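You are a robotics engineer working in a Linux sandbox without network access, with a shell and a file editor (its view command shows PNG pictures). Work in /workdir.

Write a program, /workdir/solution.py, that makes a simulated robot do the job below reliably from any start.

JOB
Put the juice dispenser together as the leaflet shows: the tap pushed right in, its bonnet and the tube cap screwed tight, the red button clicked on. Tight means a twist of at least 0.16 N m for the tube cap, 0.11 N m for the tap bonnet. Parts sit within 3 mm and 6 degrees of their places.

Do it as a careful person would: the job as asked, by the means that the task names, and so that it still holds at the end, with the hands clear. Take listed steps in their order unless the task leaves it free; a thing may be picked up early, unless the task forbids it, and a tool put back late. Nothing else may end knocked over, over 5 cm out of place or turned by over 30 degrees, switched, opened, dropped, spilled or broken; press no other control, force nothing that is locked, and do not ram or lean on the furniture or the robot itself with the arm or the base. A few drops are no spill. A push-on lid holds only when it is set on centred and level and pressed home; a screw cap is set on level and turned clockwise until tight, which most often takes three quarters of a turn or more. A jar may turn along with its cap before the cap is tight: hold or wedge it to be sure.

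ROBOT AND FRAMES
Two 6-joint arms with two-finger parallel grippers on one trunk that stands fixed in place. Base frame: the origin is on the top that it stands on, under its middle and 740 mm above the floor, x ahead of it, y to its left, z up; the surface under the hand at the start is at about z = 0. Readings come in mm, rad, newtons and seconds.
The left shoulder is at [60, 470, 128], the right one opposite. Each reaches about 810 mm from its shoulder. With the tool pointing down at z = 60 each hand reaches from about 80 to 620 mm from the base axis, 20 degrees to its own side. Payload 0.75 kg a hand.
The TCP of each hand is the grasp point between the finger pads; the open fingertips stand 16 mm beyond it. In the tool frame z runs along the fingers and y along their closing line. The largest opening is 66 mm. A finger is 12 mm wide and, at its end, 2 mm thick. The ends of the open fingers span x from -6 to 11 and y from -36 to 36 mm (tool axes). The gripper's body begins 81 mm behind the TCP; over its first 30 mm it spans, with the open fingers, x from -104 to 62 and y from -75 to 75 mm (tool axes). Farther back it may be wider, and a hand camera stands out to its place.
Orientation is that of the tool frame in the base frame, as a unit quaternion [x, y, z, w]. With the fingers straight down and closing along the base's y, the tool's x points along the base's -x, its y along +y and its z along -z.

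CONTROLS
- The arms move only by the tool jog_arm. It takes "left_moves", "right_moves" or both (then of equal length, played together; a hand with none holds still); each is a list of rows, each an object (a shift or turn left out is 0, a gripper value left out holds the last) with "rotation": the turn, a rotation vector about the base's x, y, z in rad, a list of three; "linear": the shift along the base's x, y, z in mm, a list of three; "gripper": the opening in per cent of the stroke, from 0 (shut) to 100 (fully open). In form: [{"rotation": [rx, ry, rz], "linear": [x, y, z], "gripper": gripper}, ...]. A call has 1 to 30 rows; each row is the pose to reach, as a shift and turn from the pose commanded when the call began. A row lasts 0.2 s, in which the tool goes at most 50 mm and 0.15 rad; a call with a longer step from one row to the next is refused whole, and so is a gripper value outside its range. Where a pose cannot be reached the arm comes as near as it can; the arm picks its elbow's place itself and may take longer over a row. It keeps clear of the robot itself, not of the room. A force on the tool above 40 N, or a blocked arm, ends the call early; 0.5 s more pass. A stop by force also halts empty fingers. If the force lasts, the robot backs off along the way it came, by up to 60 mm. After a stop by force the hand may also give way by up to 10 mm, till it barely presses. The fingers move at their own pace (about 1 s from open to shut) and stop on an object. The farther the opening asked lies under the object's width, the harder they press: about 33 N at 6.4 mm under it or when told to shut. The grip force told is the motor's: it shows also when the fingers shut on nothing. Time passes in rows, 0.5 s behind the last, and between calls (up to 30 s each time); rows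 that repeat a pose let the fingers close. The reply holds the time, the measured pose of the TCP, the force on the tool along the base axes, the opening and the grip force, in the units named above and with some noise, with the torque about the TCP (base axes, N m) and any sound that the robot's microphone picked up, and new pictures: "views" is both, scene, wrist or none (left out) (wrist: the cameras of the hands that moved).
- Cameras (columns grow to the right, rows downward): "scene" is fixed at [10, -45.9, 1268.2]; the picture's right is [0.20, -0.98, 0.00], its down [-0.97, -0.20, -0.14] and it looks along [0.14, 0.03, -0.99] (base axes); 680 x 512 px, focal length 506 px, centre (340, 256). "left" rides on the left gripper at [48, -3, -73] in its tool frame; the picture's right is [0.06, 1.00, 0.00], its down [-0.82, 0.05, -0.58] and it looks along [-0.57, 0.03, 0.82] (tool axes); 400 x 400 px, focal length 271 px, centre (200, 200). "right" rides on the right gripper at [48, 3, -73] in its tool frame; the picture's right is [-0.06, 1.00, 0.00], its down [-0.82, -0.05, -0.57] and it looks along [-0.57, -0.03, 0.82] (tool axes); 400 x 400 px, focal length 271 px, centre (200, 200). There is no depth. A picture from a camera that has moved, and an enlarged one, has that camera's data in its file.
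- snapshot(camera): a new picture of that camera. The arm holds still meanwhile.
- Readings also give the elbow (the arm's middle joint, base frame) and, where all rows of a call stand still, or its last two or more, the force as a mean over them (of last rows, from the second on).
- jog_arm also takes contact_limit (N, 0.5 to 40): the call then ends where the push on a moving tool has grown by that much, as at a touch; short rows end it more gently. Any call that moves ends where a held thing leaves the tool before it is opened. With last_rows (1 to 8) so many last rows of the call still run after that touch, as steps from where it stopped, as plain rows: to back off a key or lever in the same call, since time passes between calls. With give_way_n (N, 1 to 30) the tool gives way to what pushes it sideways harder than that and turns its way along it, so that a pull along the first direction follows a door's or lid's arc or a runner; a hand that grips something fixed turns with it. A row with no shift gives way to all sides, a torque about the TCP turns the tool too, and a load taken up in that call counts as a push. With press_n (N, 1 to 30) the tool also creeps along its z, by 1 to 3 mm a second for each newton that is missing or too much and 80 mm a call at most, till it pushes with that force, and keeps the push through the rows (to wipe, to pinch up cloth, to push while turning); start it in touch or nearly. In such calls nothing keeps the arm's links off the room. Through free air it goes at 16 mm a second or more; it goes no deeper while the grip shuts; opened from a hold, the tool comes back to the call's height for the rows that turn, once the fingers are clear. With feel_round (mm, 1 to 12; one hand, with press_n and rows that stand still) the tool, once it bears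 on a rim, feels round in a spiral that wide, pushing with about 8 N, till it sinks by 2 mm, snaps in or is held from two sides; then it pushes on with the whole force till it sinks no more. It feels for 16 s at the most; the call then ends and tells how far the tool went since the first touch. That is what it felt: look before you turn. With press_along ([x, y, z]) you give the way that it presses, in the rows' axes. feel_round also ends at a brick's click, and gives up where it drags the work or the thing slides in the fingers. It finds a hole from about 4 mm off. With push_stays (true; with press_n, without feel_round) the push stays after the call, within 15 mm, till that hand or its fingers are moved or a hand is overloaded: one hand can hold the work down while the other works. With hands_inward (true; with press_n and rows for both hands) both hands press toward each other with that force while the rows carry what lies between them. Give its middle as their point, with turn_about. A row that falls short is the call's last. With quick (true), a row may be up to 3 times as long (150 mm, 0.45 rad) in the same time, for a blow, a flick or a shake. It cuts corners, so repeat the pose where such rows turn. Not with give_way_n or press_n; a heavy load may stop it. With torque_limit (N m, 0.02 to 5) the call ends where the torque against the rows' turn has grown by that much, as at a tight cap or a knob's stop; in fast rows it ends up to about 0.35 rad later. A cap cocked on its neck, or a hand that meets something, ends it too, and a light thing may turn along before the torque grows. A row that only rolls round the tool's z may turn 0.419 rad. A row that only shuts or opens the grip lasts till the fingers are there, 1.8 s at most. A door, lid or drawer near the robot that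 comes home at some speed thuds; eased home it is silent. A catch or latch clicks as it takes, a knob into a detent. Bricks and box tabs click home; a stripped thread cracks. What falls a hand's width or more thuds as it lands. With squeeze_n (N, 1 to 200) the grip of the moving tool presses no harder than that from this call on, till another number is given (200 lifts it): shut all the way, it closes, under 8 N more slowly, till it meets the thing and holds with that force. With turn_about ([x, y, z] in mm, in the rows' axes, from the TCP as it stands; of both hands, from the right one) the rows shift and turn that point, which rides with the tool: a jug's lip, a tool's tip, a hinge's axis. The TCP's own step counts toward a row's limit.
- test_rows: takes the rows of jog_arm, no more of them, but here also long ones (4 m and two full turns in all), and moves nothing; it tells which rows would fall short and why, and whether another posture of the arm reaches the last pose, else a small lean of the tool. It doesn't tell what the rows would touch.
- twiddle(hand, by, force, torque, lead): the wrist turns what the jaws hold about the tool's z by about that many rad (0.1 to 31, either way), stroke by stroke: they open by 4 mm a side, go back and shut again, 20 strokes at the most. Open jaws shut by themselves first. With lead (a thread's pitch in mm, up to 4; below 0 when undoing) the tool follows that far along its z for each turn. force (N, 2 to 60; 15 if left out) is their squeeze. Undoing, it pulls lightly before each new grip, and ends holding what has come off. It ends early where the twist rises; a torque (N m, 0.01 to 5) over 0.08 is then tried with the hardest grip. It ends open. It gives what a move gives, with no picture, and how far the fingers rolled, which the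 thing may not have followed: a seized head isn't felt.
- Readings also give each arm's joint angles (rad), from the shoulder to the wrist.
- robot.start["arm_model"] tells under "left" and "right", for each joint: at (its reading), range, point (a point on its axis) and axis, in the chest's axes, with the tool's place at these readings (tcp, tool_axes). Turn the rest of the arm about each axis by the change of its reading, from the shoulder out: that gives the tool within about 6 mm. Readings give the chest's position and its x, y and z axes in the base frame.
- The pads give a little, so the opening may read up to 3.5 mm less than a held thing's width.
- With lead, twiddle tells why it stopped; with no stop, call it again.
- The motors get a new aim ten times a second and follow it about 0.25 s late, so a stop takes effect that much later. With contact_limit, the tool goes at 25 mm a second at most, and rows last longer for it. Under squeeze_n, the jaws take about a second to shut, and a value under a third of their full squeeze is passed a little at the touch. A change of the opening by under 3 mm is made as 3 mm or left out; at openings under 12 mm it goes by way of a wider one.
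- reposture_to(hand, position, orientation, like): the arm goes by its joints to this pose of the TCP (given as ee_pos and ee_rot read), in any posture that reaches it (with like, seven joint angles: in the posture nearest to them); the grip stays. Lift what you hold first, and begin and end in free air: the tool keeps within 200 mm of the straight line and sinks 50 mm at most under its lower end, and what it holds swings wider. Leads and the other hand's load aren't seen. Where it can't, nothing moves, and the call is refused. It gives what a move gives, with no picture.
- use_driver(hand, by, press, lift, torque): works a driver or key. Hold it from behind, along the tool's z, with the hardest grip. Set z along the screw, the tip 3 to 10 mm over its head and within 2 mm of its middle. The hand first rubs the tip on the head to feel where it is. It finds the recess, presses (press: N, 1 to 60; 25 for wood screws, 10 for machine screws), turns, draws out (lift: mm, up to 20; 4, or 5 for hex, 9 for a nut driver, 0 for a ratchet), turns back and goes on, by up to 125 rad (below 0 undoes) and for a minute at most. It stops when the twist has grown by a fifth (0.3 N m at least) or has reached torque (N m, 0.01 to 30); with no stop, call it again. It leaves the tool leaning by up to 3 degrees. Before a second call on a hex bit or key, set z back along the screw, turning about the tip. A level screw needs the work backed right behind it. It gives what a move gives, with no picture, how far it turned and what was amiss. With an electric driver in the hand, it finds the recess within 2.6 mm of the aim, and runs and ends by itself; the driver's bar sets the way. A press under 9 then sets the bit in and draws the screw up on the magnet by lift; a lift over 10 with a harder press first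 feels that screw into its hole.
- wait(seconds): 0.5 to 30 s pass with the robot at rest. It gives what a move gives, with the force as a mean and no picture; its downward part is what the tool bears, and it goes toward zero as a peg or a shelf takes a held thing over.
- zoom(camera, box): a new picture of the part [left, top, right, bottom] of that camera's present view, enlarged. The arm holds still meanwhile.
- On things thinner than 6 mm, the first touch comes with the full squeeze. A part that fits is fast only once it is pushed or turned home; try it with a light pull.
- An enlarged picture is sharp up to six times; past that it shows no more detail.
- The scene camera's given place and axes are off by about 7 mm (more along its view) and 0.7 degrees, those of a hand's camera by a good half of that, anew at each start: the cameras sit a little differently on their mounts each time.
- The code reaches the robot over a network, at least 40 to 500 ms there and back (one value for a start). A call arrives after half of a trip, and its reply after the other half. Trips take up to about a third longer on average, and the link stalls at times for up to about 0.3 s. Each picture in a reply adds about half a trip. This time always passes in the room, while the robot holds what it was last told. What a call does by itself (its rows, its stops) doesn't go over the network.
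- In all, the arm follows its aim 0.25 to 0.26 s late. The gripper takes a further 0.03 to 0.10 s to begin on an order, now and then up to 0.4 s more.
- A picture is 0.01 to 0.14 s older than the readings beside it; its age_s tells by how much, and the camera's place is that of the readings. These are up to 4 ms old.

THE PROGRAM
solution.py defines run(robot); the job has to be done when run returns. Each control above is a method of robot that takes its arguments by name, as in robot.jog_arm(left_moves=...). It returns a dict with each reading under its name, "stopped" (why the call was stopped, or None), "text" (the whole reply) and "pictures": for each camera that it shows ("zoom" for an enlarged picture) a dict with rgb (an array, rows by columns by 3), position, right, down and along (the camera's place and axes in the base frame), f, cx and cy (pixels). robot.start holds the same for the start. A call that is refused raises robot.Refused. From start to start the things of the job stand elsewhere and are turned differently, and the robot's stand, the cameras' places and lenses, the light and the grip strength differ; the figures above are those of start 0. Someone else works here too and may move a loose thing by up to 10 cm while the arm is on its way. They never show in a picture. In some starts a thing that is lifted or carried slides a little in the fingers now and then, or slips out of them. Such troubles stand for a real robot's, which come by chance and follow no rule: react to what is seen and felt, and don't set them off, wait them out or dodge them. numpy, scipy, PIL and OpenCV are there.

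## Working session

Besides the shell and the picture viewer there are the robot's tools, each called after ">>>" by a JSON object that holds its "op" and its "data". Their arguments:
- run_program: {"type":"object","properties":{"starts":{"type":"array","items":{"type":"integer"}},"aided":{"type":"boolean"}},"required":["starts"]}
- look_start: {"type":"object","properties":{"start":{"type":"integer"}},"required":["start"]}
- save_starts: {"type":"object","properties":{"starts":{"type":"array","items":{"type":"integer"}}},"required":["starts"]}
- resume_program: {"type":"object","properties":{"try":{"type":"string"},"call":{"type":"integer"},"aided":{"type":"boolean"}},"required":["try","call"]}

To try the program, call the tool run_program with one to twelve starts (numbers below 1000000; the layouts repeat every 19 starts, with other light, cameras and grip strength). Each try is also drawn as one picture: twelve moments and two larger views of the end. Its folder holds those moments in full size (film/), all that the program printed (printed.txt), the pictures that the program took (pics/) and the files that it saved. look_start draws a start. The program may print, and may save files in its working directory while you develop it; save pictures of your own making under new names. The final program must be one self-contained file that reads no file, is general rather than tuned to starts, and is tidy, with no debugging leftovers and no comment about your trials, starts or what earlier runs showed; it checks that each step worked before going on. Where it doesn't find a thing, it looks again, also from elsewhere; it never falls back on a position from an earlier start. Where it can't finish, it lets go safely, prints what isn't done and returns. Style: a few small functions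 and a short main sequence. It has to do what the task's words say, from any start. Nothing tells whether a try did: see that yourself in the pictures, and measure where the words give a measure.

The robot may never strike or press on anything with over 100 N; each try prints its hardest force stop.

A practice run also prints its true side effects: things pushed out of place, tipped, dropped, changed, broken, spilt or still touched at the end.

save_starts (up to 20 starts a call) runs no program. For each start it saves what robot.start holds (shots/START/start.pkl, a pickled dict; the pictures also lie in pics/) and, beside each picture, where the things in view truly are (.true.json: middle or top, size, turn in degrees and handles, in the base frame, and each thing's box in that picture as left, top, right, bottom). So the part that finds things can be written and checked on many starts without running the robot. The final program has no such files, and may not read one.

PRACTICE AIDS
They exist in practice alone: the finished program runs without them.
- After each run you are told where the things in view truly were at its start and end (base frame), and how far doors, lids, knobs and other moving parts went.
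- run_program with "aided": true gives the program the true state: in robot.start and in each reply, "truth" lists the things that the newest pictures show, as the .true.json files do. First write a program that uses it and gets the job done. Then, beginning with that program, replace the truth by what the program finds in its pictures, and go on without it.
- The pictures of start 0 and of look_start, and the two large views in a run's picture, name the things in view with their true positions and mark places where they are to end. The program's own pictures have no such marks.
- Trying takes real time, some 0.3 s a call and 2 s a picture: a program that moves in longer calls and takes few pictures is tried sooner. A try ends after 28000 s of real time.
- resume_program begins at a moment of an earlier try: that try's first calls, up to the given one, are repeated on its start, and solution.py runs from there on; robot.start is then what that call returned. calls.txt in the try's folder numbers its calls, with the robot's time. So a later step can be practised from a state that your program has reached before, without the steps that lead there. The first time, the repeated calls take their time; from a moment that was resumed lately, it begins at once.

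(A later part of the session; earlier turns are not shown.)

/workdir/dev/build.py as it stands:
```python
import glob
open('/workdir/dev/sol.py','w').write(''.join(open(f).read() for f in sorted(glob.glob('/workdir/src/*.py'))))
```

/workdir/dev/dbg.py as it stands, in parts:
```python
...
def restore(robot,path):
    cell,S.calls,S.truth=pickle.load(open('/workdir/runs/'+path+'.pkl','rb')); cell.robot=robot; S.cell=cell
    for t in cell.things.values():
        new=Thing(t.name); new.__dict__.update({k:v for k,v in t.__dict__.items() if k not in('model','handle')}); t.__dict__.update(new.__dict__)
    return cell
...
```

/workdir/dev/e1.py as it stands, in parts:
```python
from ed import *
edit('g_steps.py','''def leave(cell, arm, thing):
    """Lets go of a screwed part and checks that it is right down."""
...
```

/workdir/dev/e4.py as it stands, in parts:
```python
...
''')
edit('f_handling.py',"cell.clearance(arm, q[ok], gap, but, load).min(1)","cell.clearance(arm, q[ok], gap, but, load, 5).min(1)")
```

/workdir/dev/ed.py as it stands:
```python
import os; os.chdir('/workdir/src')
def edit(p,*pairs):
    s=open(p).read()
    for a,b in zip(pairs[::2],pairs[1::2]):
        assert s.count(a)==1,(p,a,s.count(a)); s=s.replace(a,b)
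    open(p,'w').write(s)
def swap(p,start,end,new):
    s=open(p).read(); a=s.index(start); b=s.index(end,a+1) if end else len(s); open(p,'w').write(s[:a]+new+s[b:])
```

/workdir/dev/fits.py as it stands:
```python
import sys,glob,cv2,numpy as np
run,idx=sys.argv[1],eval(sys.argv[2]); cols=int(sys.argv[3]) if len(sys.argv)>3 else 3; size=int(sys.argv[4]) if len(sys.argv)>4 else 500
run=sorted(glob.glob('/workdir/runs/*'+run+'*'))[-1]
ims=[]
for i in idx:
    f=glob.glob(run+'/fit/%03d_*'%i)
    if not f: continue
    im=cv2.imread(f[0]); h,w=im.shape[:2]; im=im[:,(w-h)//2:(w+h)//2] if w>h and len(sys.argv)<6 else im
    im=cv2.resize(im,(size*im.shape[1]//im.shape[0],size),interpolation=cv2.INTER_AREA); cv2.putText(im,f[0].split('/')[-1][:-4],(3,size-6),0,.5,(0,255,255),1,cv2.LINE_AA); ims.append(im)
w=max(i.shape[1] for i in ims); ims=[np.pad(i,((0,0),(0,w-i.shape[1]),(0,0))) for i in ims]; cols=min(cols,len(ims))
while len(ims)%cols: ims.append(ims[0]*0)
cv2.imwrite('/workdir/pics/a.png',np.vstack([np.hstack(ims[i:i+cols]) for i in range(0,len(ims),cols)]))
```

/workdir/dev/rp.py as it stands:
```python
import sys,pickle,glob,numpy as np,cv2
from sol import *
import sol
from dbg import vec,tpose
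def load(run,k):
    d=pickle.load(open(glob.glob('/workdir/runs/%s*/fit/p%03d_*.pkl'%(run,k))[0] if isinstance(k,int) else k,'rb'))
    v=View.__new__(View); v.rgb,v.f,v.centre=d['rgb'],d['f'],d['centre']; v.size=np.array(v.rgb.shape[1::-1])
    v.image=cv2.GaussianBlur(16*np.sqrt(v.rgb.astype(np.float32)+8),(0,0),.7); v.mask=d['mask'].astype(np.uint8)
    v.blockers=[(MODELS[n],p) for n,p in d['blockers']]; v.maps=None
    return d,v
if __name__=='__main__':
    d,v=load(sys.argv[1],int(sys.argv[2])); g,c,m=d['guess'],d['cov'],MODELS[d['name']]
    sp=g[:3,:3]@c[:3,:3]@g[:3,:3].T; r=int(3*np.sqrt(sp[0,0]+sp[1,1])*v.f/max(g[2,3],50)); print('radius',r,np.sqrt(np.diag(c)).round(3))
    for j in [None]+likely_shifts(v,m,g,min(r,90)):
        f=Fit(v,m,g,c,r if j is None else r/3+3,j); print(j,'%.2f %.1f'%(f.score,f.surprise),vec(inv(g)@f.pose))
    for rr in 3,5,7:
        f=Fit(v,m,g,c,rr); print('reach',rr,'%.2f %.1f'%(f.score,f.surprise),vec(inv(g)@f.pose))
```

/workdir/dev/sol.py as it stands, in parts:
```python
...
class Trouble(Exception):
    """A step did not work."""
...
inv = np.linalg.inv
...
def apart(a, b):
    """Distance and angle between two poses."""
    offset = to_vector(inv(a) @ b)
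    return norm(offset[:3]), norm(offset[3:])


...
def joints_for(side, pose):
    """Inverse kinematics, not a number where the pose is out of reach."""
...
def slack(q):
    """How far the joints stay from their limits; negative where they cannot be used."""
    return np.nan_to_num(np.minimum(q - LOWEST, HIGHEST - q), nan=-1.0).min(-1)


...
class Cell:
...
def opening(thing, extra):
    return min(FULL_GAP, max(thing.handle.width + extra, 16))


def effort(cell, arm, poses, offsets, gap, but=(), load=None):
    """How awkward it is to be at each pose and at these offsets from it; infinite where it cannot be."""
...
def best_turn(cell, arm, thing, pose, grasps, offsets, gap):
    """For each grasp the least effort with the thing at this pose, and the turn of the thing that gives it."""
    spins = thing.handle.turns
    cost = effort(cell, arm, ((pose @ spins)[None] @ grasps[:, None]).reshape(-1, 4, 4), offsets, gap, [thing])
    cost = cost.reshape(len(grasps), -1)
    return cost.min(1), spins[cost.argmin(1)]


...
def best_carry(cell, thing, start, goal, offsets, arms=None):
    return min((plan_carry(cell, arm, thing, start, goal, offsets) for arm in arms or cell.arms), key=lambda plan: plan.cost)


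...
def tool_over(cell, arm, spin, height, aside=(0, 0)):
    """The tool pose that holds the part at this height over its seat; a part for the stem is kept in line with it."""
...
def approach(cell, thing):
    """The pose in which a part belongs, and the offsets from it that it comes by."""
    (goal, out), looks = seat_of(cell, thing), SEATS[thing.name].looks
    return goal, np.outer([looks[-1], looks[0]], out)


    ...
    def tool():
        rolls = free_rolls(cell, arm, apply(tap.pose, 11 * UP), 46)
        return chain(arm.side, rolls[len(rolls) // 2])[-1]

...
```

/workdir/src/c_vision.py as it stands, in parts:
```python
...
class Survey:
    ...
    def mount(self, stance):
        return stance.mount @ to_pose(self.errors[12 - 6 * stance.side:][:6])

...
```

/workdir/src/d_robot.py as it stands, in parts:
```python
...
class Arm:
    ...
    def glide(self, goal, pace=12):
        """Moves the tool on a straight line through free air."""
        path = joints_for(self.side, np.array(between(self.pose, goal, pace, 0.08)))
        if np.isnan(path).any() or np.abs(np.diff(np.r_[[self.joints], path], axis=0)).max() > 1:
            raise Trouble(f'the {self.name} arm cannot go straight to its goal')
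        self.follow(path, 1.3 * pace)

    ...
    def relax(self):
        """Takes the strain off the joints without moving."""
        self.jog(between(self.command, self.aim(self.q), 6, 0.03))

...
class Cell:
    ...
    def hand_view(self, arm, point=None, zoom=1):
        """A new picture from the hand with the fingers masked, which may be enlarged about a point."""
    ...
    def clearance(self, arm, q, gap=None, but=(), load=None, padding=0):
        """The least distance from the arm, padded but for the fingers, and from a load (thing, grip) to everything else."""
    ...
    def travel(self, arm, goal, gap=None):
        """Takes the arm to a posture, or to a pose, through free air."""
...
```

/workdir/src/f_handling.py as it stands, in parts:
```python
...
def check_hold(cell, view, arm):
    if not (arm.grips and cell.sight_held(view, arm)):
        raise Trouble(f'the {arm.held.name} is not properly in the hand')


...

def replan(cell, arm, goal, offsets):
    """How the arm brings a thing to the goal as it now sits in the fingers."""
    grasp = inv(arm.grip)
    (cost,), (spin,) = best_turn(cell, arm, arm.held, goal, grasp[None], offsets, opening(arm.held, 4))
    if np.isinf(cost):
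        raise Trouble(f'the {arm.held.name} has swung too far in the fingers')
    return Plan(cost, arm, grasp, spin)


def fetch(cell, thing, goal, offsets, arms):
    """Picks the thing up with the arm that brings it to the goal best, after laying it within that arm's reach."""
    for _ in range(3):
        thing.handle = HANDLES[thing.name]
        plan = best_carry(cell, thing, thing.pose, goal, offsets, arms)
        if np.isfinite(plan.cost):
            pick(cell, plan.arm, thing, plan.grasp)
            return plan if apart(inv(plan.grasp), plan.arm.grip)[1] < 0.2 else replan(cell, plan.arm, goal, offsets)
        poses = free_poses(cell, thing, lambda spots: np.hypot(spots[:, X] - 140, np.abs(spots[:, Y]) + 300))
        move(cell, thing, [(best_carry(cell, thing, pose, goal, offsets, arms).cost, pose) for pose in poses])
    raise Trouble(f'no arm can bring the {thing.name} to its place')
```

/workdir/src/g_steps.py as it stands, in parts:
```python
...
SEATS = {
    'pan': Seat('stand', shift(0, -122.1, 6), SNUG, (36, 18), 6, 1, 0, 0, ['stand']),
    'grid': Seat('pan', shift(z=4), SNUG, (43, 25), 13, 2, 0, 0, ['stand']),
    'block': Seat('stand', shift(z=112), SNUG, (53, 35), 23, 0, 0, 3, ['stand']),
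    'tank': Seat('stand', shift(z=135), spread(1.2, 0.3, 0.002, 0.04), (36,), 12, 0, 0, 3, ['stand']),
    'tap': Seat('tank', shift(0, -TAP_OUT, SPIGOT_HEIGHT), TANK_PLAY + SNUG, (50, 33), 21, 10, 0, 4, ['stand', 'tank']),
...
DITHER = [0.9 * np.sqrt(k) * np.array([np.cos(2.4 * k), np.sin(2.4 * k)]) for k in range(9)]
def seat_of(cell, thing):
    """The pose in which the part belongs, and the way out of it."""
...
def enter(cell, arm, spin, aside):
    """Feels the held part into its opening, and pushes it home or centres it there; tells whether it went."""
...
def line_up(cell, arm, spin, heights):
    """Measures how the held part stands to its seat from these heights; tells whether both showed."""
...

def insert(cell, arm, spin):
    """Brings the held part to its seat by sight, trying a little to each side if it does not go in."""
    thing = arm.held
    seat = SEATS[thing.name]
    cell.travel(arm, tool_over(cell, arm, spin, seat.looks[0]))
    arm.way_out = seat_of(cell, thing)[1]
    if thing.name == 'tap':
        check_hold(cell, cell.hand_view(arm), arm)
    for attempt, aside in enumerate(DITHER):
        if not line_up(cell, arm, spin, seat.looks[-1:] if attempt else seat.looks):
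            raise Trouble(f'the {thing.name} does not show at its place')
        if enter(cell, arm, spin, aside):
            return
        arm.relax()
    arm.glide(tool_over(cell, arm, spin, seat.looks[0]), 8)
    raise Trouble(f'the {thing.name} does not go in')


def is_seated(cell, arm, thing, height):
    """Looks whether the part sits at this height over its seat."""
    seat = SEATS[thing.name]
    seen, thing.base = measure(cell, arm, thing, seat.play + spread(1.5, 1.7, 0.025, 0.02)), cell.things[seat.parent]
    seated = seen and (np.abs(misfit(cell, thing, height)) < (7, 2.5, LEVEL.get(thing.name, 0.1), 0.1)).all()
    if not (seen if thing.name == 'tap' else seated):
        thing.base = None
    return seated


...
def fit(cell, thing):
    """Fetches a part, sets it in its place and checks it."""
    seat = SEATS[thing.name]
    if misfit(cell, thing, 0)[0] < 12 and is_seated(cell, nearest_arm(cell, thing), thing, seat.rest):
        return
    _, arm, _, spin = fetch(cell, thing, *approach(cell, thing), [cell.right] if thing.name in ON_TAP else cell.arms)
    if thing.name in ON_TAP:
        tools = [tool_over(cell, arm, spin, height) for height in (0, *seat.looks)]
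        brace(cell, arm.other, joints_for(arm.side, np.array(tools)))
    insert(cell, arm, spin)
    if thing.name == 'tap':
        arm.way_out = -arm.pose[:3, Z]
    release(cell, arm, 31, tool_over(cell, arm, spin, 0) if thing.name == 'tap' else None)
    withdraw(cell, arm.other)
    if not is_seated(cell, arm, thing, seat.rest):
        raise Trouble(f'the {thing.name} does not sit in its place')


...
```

```bash
cd /workdir/dev; ./lg 086_start117 "enter left #179" "fit 49" all | cut -c1-120; python3 - <<'E'
from rp import *
from dbg import restore
np.set_printoptions(precision=2,suppress=True,linewidth=200)
cell=restore(None,'086_start117/ck2'); arm=cell.left; b=cell.things['block']
plan=best_carry(cell,b,b.pose,*approach(cell,b)); print(plan.cost,plan.grasp[:3,2])
for k in 42,43,45,47:
    d,v=load('086_start117',k); arm.held=b; arm.grip=cell.survey.mount(arm.lens.stance)@d['pose']; arm.gap=55
    goal,offs=approach(cell,b); tool=tool_over(cell,arm,plan.spin,0); q=joints_for(1,tool)
    print(k,apart(inv(plan.grasp),arm.grip),tool[:3,2],'room',cell.clearance(arm,q,56,[b]),'slack',slack(q),effort(cell,arm,tool[None],offs,opening(b,4),[b]),best_turn(cell,arm,b,goal,inv(arm.grip)[None],offs,opening(b,4))[0])
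E
python3 fits.py 086_start117 "[41,42,43,47]" 4 380
```

```text
--> enter left #179 t410
 . #180 t413 jog_ l 5 [291.3 12.9 169.1] F [5. -7. -1.] M [0.1, 0.04, -0.12] gap 55.2 lead 42 
 . follow err [0.4 1.2 0.3] bias [-0.3 0.8 2.4]
 . #181 t414 jog_ l 2 [291.6 13.6 165.4] F [2. -0. 2.] M [0.11, 0.07, -0.12] gap 55.2 lead 23 
 . follow err [0.1 0.5 -0. ] bias [-0.4 1. 2.4]
 . #182 t415 jog_ l 1 [291.5 13.9 161.7] F [1. -0. 2.] M [0.11, 0.06, -0.1] gap 55.2 lead 11 
 . settle 1 [0.3 0.4 -1.4 0.4 -0.2 -0. ]
 . #183 t416 jog_ l 1 [291.2 14.9 158.3] F [1. -0. 2.] M [0.06, 0.05, -0.14] gap 55.2 lead 10 
 . #184 t417 jog_ l 1 [291.6 14.3 154.8] F [0. 0. 2.] M [0.11, 0.04, -0.1] gap 55.2 lead 10 
 . #185 t418 jog_ l 1 [291.5 14. 150.4] F [0. -1. 2.] M [0.1, 0.08, -0.09] gap 55.2 lead 10 
 . #186 t419 jog_ l 1 [291.3 14.9 144.3] F [-2. 1. 0.] M [-0.07, -0.06, 0.13] gap 55.2 lead 13 
 . #187 t420 jog_ l 1 [292.1 14.2 141.9] F [0. -1. 1.] M [0.1, 0.09, -0.1] gap 55.2 lead 12 
 . #188 t421 jog_ l 1 [292.5 13.9 140.7] F [0. -1. 2.] M [0.11, 0.05, -0.13] gap 55.2 lead 10 
 . #189 t422 jog_ l 1 [292.3 14.1 138. ] F [1. -1. 1.] M [0.1, 0.06, -0.15] gap 55.2 lead 9 
 . #190 t423 jog_ l 1 [292.2 13.4 137.4] F [2. 1. 5.] M [0.27, 0.13, -0.16] gap 55.2 lead 7 
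 . #191 t424 jog_ l 1 [292.2 13.3 137.4] F [-1. 4. 11.] M [0.81, -0.29, 0.34] gap 55.2 lead 4 
 . #192 t425 jog_ l 1 [292.2 13.3 137.5] F [-1. 4. 12.] M [0.77, 0.07, -0.11] gap 55.2 lead 2 
 . #193 t426 jog_ l 1 [292.2 13.2 137.7] F [-2. 7. 14.] M [0.84, -0.04, 0.05] gap 55.2 lead 3 
--< enter False
 . #194 t427 jog_ l 4 [292.4 13.7 138.2] F [-2. 1. -1.] M [0.04, -0.15, 0.09] gap 55.2 lead 5 
 . #195 t429 jog_ l 5 [292.3 15.5 168.3] F [0. -1. -5.] M [-0.12, -0.08, 0.1] gap 55.2 lead 16 
 . follow err [-0.6 -1.4 1.1] bias [-0.7 0.3 2.9]
 . #196 t431 jog_ l 5 [295.4 -21.3 169.5] F [-3. 7. -2.] M [-0.11, -0.03, 0.1] gap 55.2 lead 42 
 . follow err [-0.1 -0.3 -0.1] bias [-0.8 0.1 2.8]
 . #197 snapshot left
 fit 47 held ok l block score 0.92 n 141 sur 0.5 moved [-0.4 -0.1 0.2 -0. 0.9 0.2] vs truth [-3.5 -2.6 -1. -0.4 0.5 -0.2
 [0.68, 0.92, 0.88, 0.66, 0.37, 0.35]
 fit 48 rest ok l stand score 0.55 n 118 sur 0.2 moved [0.2 0. -0.1 0. -0. -0. ] vs truth [4.4 2.8 0.2 0.2 -0. -0.2]
--> enter left #197 t431
 . #198 t433 jog_ l 4 [293. 14.2 169.4] F [5. -6. -2.] M [0.01, 0.1, -0.07] gap 55.2 lead 41 
 . follow err [-1.4 -0.2 -0.2] bias [-1.6 0.1 2.7]
 . #199 t435 jog_ l 2 [291.5 14. 164.9] F [1. 1. 1.] M [0.1, 0.05, -0.13] gap 55.2 lead 24 
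 . follow err [-0.4 -0.7 0.2] bias [-1.8 -0.3 2.8]
 . #200 t436 jog_ l 1 [291.5 13.6 161.8] F [1. 0. 1.] M [0.1, 0.05, -0.09] gap 55.2 lead 10 
 . #201 t436 jog_ l 1 [291.4 13.2 161.1] F [1. -0. 2.] M [0.09, 0.1, -0.13] gap 55.2 lead 8 
 . settle 2 [-0.4 0.1 -0.9 0.2 -0. 0.1]
 . #202 t437 jog_ l 1 [290.6 12.9 157.4] F [-0. 0. 2.] M [0.08, 0.07, -0.07] gap 55.2 lead 10 
 . #203 t438 jog_ l 1 [290. 12.7 154. ] F [0. -0. 3.] M [0.12, 0.1, -0.13] gap 55.2 lead 9 
 . #204 t439 jog_ l 1 [290.3 12.8 153.4] F [-3. 5. 6.] M [-0.08, -0.05, -0.09] gap 55.2 lead 6 
--< enter False
 . #205 t440 jog_ l 3 [290.4 13. 153.2] F [1. -0. -1.] M [0.04, -0.03, -0.04] gap 55.2 lead 3 
 . #206 t442 jog_ l 4 [290.9 13.8 168.3] F [1. -1. -6.] M [-0.1, -0.07, 0.11] gap 55.2 lead 3 
 . follow err [0.8 0.3 0.9] bias [-1.5 -0.2 3.2]
 . #207 t444 jog_ l 6 [284.8 64.6 169.7] F [4. -5. -2.] M [0.0, -0.16, 0.09] gap 55.2 lead 58 
 . follow err [1.5 1.1 -0.5] bias [-0.8 0.4 2.9]
 . #208 snapshot left
3.506918150894787 [ 0.41 -0.   -0.91]
42 (np.float64(9.14488224315957), np.float64(0.13241437122055455)) [ 0.05 -0.52 -0.85] room 3.1184601866848087 slack 0.41937473512673185 [2.55] [2.55]
43 (np.float64(7.207604844722223), np.float64(0.3153556171965168)) [ 0.06 -0.67 -0.74] room -0.42494198997314925 slack 0.36638821955694384 [inf] [inf]
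45 (np.float64(6.943431748835565), np.float64(0.35799935472406674)) [ 0.07 -0.7  -0.71] room -2.3394243382292643 slack 0.32381130490800375 [inf] [inf]
47 (np.float64(7.242534448109645), np.float64(0.37448414394133406)) [ 0.07 -0.71 -0.7 ] room -2.762535739103896 slack 0.31002689210889883 [inf] [inf]
```

```bash
cd /workdir/dev; cat > /tmp/e.py <<'E'
from ed import *
swap('f_handling.py',"def replan(","def fetch(","")
edit('f_handling.py',"            return plan if apart(inv(plan.grasp), plan.arm.grip)[1] < 0.2 else replan(cell, plan.arm, goal, offsets)\n","            return plan\n")
swap('g_steps.py',"def insert(cell","def is_seated",'''def check_swing(cell, arm, grasp, spin):
    """Makes sure that a part which has swung in the fingers can still be brought to its seat."""
    thing, tool = arm.held, tool_over(cell, arm, spin, 0)
    if apart(inv(grasp), arm.grip)[1] > 0.2:
        if np.isinf(effort(cell, arm, tool[None], approach(cell, thing)[1], opening(thing, 4), [thing])[0]):
            raise Trouble(f'the {thing.name} has swung too far in the fingers')


def insert(cell, arm, grasp, spin):
    """Brings the held part to its seat by sight, trying a little to each side if it does not go in."""
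    thing = arm.held
    seat = SEATS[thing.name]
    check_swing(cell, arm, grasp, spin)
    cell.travel(arm, tool_over(cell, arm, spin, seat.looks[0]))
    arm.way_out = seat_of(cell, thing)[1]
    if thing.name == 'tap':
        check_hold(cell, cell.hand_view(arm), arm)
    for attempt, aside in enumerate(DITHER):
        if not line_up(cell, arm, spin, seat.looks[-1:] if attempt else seat.looks):
            raise Trouble(f'the {thing.name} does not show at its place')
        check_swing(cell, arm, grasp, spin)
        if enter(cell, arm, spin, aside):
            return
        arm.relax()
    arm.glide(tool_over(cell, arm, spin, seat.looks[0]), 8)
    raise Trouble(f'the {thing.name} does not go in')


''')
edit('g_steps.py',"    _, arm, _, spin = fetch(","    _, arm, grasp, spin = fetch(","    insert(cell, arm, spin)\n","    insert(cell, arm, grasp, spin)\n")
E
PYTHONPATH=. python3 /tmp/e.py; python3 build.py; ./lg 086_start115 "STEP 14" "END" | cut -c1-140 | head -24; for r in 085_start109 085_start110 085_start111 085_start112 086_start113 086_start114 086_start115 086_start117; do echo $r $(awk '/=== STEP/{s=$3} /> regrip/{n[s]++} /> wedge/{w++} /> push_home/{p++} END{print "regrips",n[8],n[12],"wedges",w,"push_home",p}' ../runs/$r/log.txt); done
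```

```text
=== STEP 14 put the lid on #1227 t2499
> fetch lid #1227 t2499
-> pick right lid #1227 t2499
 fit 246 rest ok r lid score 0.84 n 132 sur 1.2 moved [-0.4 0.7 0.8 -0.2 0. -0. ] vs truth [-4.9 0.5 0.7 -0. 0.3 0. ]
 fit 247 rest ok r lid score 0.84 n 160 sur 0.4 moved [0.2 0.1 0.3 -0.1 0. -0. ] vs truth [-4.7 0.6 1. 0. 0.3 0. ]
 fit 248 held ok r lid score 0.76 n 167 sur 2.5 moved [-0.3 0.7 2. 0.3 -0. 0. ] vs truth [-4.8 0.5 2.1 0.1 0.8 0. ]
 [0.27, 0.7, 0.76, 0.64, 0.28, 0.23]
> insert right #1236 t2514
 !! #1237 STOP: stopped in row 3 (right hand): the held thing left the tool; the commanded pose is now the measured one | stopped in row 3 (
XXXX insert raised: stopped in row 3 (right hand): the held thing left the tool; the commanded pose is now the measured one ['insert', 'trav
> recover #1237 t2518
 fit 249 rest ok l stand score 0.70 n 473 sur 0.8 moved [-0. -0.6 0. -0.1 -0.2 0. ] vs truth [0.8 -3.8 0.9 0.3 -0.1 0.7]
 fit 250 rest ok l stand score 0.64 n 324 sur 0.6 moved [0.1 0.1 -0.2 0.1 0.1 0.1] vs truth [0.8 -3.5 0.7 0.4 0.1 0.8]
 fit 251 rest FAIL r lid score 0.12 n 167 sur 4.4 moved [13.9 10.3 2.3 -1.9 -1.7 -0. ] vs truth [9.8 53.2 65.9 -0.7 -2.4 0. ]
 fit 252 rest FAIL r lid score 0.30 n 164 sur 2.5 moved [-5.9 4. -0.5 4.2 -4.7 -0. ] vs truth [-7.9 42.5 62.8 -2.2 -8.9 0. ]
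 fit 253 rest FAIL r lid score 0.15 n 174 sur 0.9 moved [2.8 -0.4 -0.4 -1.1 1.4 0. ] vs truth [1.7 40.3 62.6 2.5 -2.4 0. ]
-> find lid #1259 t2579
--> search #1269 t2603
 search lid [416.8 -356. 0.2] yaw 0 err [-4.2 -0. 0.2]
=== STEP 14 put the lid on #1269 t2603
> fetch lid #1269 t2603
-> pick right lid #1269 t2603
 fit 254 rest ok r lid score 0.87 n 128 sur 0.9 moved [0.1 0.7 0.6 -0.2 0. -0. ] vs truth [-4.2 0.7 0.8 -0. 0.3 0. ]
 fit 255 rest ok r lid score 0.86 n 155 sur 0.3 moved [0.1 -0. 0.2 -0.1 0. -0. ] vs truth [-4.2 0.7 1. -0. 0.3 0. ]
085_start109 regrips 12 4 wedges 1 push_home 1
085_start110 regrips 12 4 wedges 1 push_home 1
085_start111 regrips 12 4 wedges 1 push_home 1
085_start112 regrips 6 5 wedges 2 push_home 1
086_start113 regrips 12 4 wedges 1 push_home 1
086_start114 regrips 13 4 wedges 1 push_home 1
086_start115 regrips 11 4 wedges 1 push_home 1
086_start117 regrips 13 4 wedges 1 push_home
```

```bash
cd /workdir/dev; ./lg 085_start112 "> wedge" "> leave" all | grep -v "follow\|settle" | cut -c1-105 | sed 's/jog_ l//' ; head -c 1500 ../runs/085_start112/calls.txt
```

```text
> wedge left cap #1383 t2437
-> regrip left cap #1383 t2437
 . #1384 t2439  3 [251.7 64.1 266. ] F [3. -8. 5.] M [0.16, 0.15, 0.02] gap 47.0 lead 4 
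 . #1385 t2440  1 g58 [251.7 63.9 264.4] F [4. -10. 4.] M [0.26, 0.02, 0.03] gap 58.0 lead 17 
 . #1386 t2447  30 [251.9 65.8 269.8] F [-2. 5. -3.] M [-0.09, -0.14, -0.02] gap 58.0 lead 11 
 . #1387 t2448  1 [252. 64.8 267.9] F [-3. 6. -3.] M [0.05, -0.05, 0.0] gap 58.0 lead 10 
 . #1388 t2449  1 [252.4 63. 265.9] F [1. -4. 4.] M [0.18, 0.04, 0.02] gap 58.0 lead 9 
 . #1389 t2450  1 [252. 62.7 263.9] F [2. -5. 3.] M [0.24, 0.06, -0.02] gap 58.0 lead 10 
 . #1390 t2451  1 [251.8 63.2 263.9] F [-1. 1. -2.] M [-0.14, -0.11, -0.05] gap 58.0 lead 11 
 . #1391 t2452  1 [251.9 62.5 262.5] F [4. -9. 4.] M [0.17, 0.04, 0.01] gap 58.0 lead 14 
 . #1392 t2453  1 [251.8 62.6 262.4] F [2. -3. -2.] M [-0.1, -0.1, 0.02] gap 58.0 lead 16 
 . #1393 t2454  1 [251. 64.2 263.2] F [1. -1. -3.] M [-0.14, -0.12, 0.02] gap 58.0 lead 18 
 . #1394 t2455  1 [250.9 64.1 269.4] F [-1. 2. -3.] M [-0.14, -0.13, -0.01] gap 58.0 lead 15 
 . #1395 t2456  1 [250.7 63.5 268.9] F [3. -8. 4.] M [0.22, 0.04, 0.03] gap 58.0 lead 17 
 . #1396 t2457  1 [251. 63.5 266. ] F [3. -10. 4.] M [0.22, 0.06, 0.04] gap 58.0 lead 18 
 . #1397 t2458  1 g0 [250.7 63.4 265.8] F [5. -9. 5.] M [0.27, 0.02, 0.04] gap 47.0 lead 16 
 . #1398 t2460  3 [250.3 64.3 265.9] F [4. -7. 6.] M [0.4, 0.1, 0.03] gap 47.0 lead 16 
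 . #1399 t2461  3 [250.6 64.2 265.9] F [3. -6. 6.] M [0.39, 0.08, 0.02] gap 47.0 lead 14 
 . #1400 t2462  3 [251.1 64. 266. ] F [0. -3. 3.] M [0.17, -0.11, 0.01] gap 47.0 lead 13 
 . #1401 t2464  3 [249.1 69.2 266.5] F [3. -6. 9.] M [0.45, 0.1, -0.02] gap 47.0 lead 12 
 . #1402 t2465  3 [246.1 75.5 267. ] F [3. -5. 10.] M [0.38, 0.15, -0.04] gap 47.0 lead 10 
 . #1403 t2467  3 [244.4 78.8 267. ] F [2. -6. 9.] M [0.22, 0.01, 0.05] gap 47.0 lead 8 
 . #1404 t2468  3 [242.2 82.8 267. ] F [3. -6. 10.] M [0.13, 0.01, -0.01] gap 47.0 lead 7 
 . #1405 t2469  3 [241.2 84.8 266.9] F [4. -7. 9.] M [0.02, -0.08, -0.02] gap 47.0 lead 6 
 . #1406 t2471  3 [240.4 87.6 266.5] F [4. -7. 11.] M [0.09, -0.05, 0.07] gap 47.0 lead 6 
 . #1407 t2472  3 [239.7 88.9 266.7] F [3. -6. 11.] M [-0.01, 0.06, 0.04] gap 47.0 lead 5 
-> tighten left #1407 t2472
 . #1408 t2474  3 [239. 89.2 266.3] F [2. -4. 10.] M [-0.32, -0.11, 0.03] gap 47.0 lead 5 
 . #1409 t2475  3 [238.5 89.5 266.2] F [2. -4. 11.] M [-0.21, 0.12, -0.04] gap 47.0 lead 4 
 . #1410 t2476  3 [238. 90.3 266.4] F [1. 1. 5.] M [-0.37, -0.12, 0.03] gap 47.0 lead 3 
 . #1411 t2478  3 [237.9 90.5 266.4] F [1. 0. 9.] M [-0.02, -0.05, 0.04] gap 47.0 lead 3 
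 . #1412 t2479  3 [238.1 90.5 266.4] F [1. -1. 11.] M [0.18, 0.12, 0.07] gap 47.0 lead 2 
 . #1413 t2480  3 [238.2 90.5 266.4] F [1. 1. 9.] M [0.04, 0.03, 0.07] gap 47.0 lead 2 
 . #1414 t2482  3 [238.8 90.7 266.1] F [-1. -0. 8.] M [0.07, -0.03, 0.07] gap 47.0 lead 3 
 . #1415 t2483  3 [239. 90.8 266.1] F [-0. 3. 9.] M [0.15, 0.08, 0.05] gap 47.0 lead 3 
 . #1416 t2485  3 [239.2 90.7 266.1] F [-1. 4. 10.] M [0.22, 0.13, 0.06] gap 47.0 lead 4 
 . #1417 t2486  3 [239.3 90.7 265.9] F [-2. 5. 11.] M [0.22, 0.21, 0.02] gap 47.0 lead 4 
 . #1418 t2487  3 [239.4 90.4 266. ] F [-2. 3. 13.] M [0.36, 0.2, 0.07] gap 47.0 lead 5 
 . #1419 t2489  3 [239.6 90.3 265.9] F [-1. 5. 9.] M [0.25, 0.17, 0.07] gap 47.0 lead 5 
 . #1420 t2490  3 [239.8 89.8 266.1] F [0. 3. 11.] M [0.28, 0.11, 0.09] gap 47.0 lead 5 
 . #1421 t2491  3 [239.9 89.6 266.1] F [-0. 3. 11.] M [0.28, 0.13, 0.07] gap 47.0 lead 6 
 . #1422 t2493  3 [239.9 89. 265.8] F [-0. 1. 13.] M [0.39, 0.08, 0.1] gap 47.0 lead 5 
 . #1423 t2494  3 [239.9 88.8 265.8] F [2. -1. 13.] M [0.35, 0.08, 0.09] gap 47.0 lead 6 
-< tighten False
 . #1424 t2496  3 [239.4 88.5 265.9] F [0. 1. 2.] M [-0.04, 0.28, 0.03] gap 47.0 lead 5 
 . #1425 t2497  3 [239.5 88.4 266.9] F [-2. 5. 1.] M [-0.27, -0.08, 0.02] gap 47.0 lead 12 
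 . #1426 t2498  3 [241.5 86.9 267.4] F [-2. 4. -0.] M [-0.16, -0.17, 0.0] gap 47.0 lead 11 
 . #1427 t2500  3 [242.2 85. 266.8] F [-2. 6. 0.] M [-0.2, -0.03, 0.0] gap 47.0 lead 10 
 . #1428 t2501  3 [244.4 80.3 266.6] F [-1. 5. -0.] M [-0.03, 0.0, -0.01] gap 47.0 lead 10 
 . #1429 t2502  3 [246.1 76.8 266.3] F [-3. 6. -0.] M [-0.08, -0.03, -0.03] gap 47.0 lead 10 
 . #1430 t2504  3 [249. 70.7 266. ] F [-4. 8. -0.] M [0.05, -0.01, 0.0] gap 47.0 lead 10 
 . #1431 t2505  3 [252.2 63.5 265.1] F [-4. 9. -1.] M [0.03, -0.04, -0.01] gap 47.0 lead 10 
< wedge False
> wedge left cap #1431 t2505
-> regrip left cap #1431 t2505
 . #1432 t2506  2 [252.1 63.5 265.2] F [0. -1. -0.] M [-0.05, 0.07, -0.03] gap 47.0 lead 6 
 . #1433 t2508  1 g58 [252.4 63.6 265.2] F [-0. -0. -2.] M [-0.1, 0.04, -0.02] gap 58.0 lead 13 
 . #1434 t2511  12 [252. 64.8 267.3] F [-4. 8. -4.] M [-0.14, -0.11, 0.01] gap 58.0 lead 11 
 . #1435 t2512  1 [251.9 63.1 266.5] F [1. -4. 4.] M [0.2, -0.01, 0.0] gap 58.0 lead 10 
 . #1436 t2514  1 g0 [251.9 63. 266.5] F [-2. 4. 0.] M [-0.1, 0.0, -0.01] gap 47.7 lead 9 
 . #1437 t2515  3 [252. 63.3 266.4] F [3. -7. 13.] M [0.44, -0.01, 0.05] gap 47.7 lead 9 
 . #1438 t2516  3 [251.8 63.5 266.5] F [3. -7. 12.] M [0.34, 0.0, 0.01] gap 47.7 lead 7 
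 . #1439 t2518  3 [251.9 63.5 266.5] F [1. -2. 9.] M [0.27, -0.01, 0.0] gap 47.7 lead 7 
 . #1440 t2519  3 [249.8 69.3 267. ] F [3. -6. 11.] M [0.3, 0.03, -0.03] gap 47.7 lead 8 
 . #1441 t2520  3 [246.8 75.3 267.8] F [3. -5. 12.] M [0.26, 0.03, 0.02] gap 47.7 lead 8 
 . #1442 t2522  3 [244.7 79.4 267.7] F [4. -6. 12.] M [0.14, 0.0, 0.04] gap 47.7 lead 6 
 . #1443 t2523  3 [242.6 83.2 267.5] F [4. -5. 11.] M [0.18, 0.01, 0.0] gap 47.7 lead 6 
 . #1444 t2524  3 [241.1 85. 267.5] F [4. -5. 12.] M [0.13, -0.06, 0.06] gap 47.7 lead 5 
 . #1445 t2526  3 [240. 87.2 267.4] F [4. -5. 12.] M [0.18, -0.05, 0.08] gap 47.7 lead 5 
 . #1446 t2527  3 [239.3 89.3 266.9] F [3. -6. 12.] M [0.11, -0.04, 0.06] gap 47.7 lead 5 
-> tighten left #1446 t2527
 . #1447 t2529  3 [238.9 89.6 266.9] F [3. -6. 13.] M [0.03, 0.1, 0.04] gap 47.7 lead 6 
 . #1448 t2530  3 [238.1 90.3 266.8] F [1. 2. 8.] M [-0.26, -0.06, -0.01] gap 47.7 lead 5 
 . #1449 t2531  3 [238.1 90.4 266.8] F [2. -2. 10.] M [-0.01, -0.05, 0.1] gap 47.7 lead 5 
 . #1450 t2533  3 [238.3 90.5 266.7] F [2. -2. 10.] M [-0.1, 0.01, 0.12] gap 47.7 lead 4 
 . #1451 t2534  3 [238.3 90.5 266.7] F [1. -1. 10.] M [0.08, -0.04, 0.19] gap 47.7 lead 4 
 . #1452 t2535  3 [238. 90.3 266.7] F [2. -2. 10.] M [0.08, 0.07, 0.21] gap 47.7 lead 4 
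 . #1453 t2537  3 [237.8 90. 266.7] F [0. 0. 10.] M [0.08, 0.08, 0.22] gap 47.7 lead 3 
 . #1454 t2538  3 [238. 90. 266.7] F [0. -0. 10.] M [0.11, 0.18, 0.28] gap 47.7 lead 3 
-< tighten True
 . #1455 t2540  3 [237.8 89.9 266.8] F [2. -1. 1.] M [-0.04, 0.08, -0.02] gap 47.7 lead 3 
 . #1456 t2541  3 [237.9 89.7 267.5] F [-3. 6. -5.] M [-0.19, -0.02, -0.01] gap 47.7 lead 11 
 . #1457 t2542  3 [239.7 86.5 268. ] F [-4. 6. -4.] M [-0.07, -0.02, -0.02] gap 47.7 lead 10 
 . #1458 t2544  3 [241. 83.6 267.8] F [-3. 5. -2.] M [-0.12, -0.05, -0.01] gap 47.5 lead 9 
 . #1459 t2545  3 [243.3 79.6 267.5] F [-3. 5. -0.] M [0.01, 0.04, 0.0] gap 47.5 lead 8 
 . #1460 t2546  3 [245.6 75.3 267.3] F [-3. 6. 1.] M [-0.16, -0.01, 0.0] gap 47.5 lead 8 
 . #1461 t2548  3 [248.5 69.5 267.1] F [-3. 6. 1.] M [-0.22, 0.1, -0.04] gap 47.5 lead 8 
 . #1462 t2549  3 [251.4 64. 266.3] F [-3. 5. 1.] M [-0.3, -0.01, -0.05] gap 47.5 lead 8 
< wedge True
1 5.5 s jog_arm
2 10.7 s jog_arm
3 12.9 s jog_arm
4 13.1 s snapshot
5 15.6 s jog_arm
6 15.9 s snapshot
7 18.4 s jog_arm
8 18.6 s snapshot
9 21.3 s jog_arm
10 21.6 s snapshot
11 23.6 s jog_arm
12 23.9 s snapshot
13 26.0 s jog_arm
14 26.2 s snapshot
15 28.7 s jog_arm
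16 30.9 s jog_arm
17 31.1 s snapshot
18 33.6 s jog_arm
19 33.9 s snapshot
20 36.4 s jog_arm
21 36.6 s snapshot
22 39.4 s jog_arm
23 39.6 s snapshot
24 41.7 s jog_arm
25 41.9 s snapshot
26 44.0 s jog_arm
27 44.3 s snapshot
28 46.8 s jog_arm
29 73.3 s jog_arm
30 73.6 s snapshot
31 80.7 s jog_arm
32 81.0 s snapshot
33 84.6 s jog_arm
34 84.8 s snapshot
35 92.0 s jog_arm
36 97.6 s jog_arm
37 97.9 s snapshot
38 101.5 s jog_arm
39 101.8 s snapshot
40 106.5 s jog_arm
41 106.7 s snapshot
42 111.7 s jog_arm
43 115.7 s jog_arm
44 116.0 s snapshot
45 121.2 s jog_arm
46 121.5 s snapshot
47 124.2 s jog_arm
48 124.5 s snapshot
49 131.5 s jog_arm
50 136.5 s jog_arm
51 136.7 s snapshot
52 140.3 s jog_arm
53 140.6 s snapshot
54 144.9 s jog_arm
55 145.1 s snapshot
56 152.1 s jog_arm
57 154.3 s jog_arm
58 186.3 s jog_arm
59 186.6 s snapshot
60 188.8 s jog_arm
61 189.8 s jog_arm
62 190.0 s snapshot
63 192.1 s jog_arm
64 193.1 s jog_arm
65 195.0 s jog_arm
66 196.7 s jog_arm
67 197.0 s snapshot
68 202.1 s jog_arm
69 202.3 s snapshot
70 206.3 s jog_arm
71 207.3 s jog_arm
72 208.2 s jog_arm
73 209.2 s jog_arm
74 210.2 s jog_arm
75 211.2 s jog_arm
76 212.4 s jog_arm
77 213.6 s jog_arm
78 216.0 s jog_arm
79 216.2 s snapshot
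80 222.3 s jog_ar
```

```bash
cd /workdir; ls; ls dev | head -80; cd dev; python3 build.py; wc sol.py; python3 -m pyflakes sol.py 2>&1 | head
```

```text
dev
pics
runs
shots
solution.py
src
src_old
start0
tool_a.py
tool_layouts.py
__pycache__
build.py
conv.py
dbg.py
dbg_old.py
dims.py
e1.py
e2.py
e3.py
e4.py
e5.py
ed.py
ex.py
fits.py
full.py
kin.py
lay.py
lg
lib0.py
m1.txt
m2.txt
meas.py
mock.py
old_solution_collect.py
plot.py
rect.py
rp.py
rv.py
sc.py
scenes.py
self1.py
self2.py
self3.py
self4.py
self5.py
self6.py
selfBF.pkl
sheet.py
showlog.py
sm
sol.py
sol_old.py
t1.py
t10.py
t11.py
t12.py
t13.py
t14.py
t15.py
t16.py
t17.py
t18.py
t19.py
t2.pkl
t2.py
t20.py
t21.py
t22.py
t23.py
t24.py
t25.py
t26.py
t27.py
t28.py
t29.py
t3.pkl
t3.py
t30.py
t31.py
t4.py
t5.py
t6.py
t7.py
t8.py
t9.py
tune.py
vis0.py
  2048  12834 101396 sol.py
python3.13: No module named pyflakes
```

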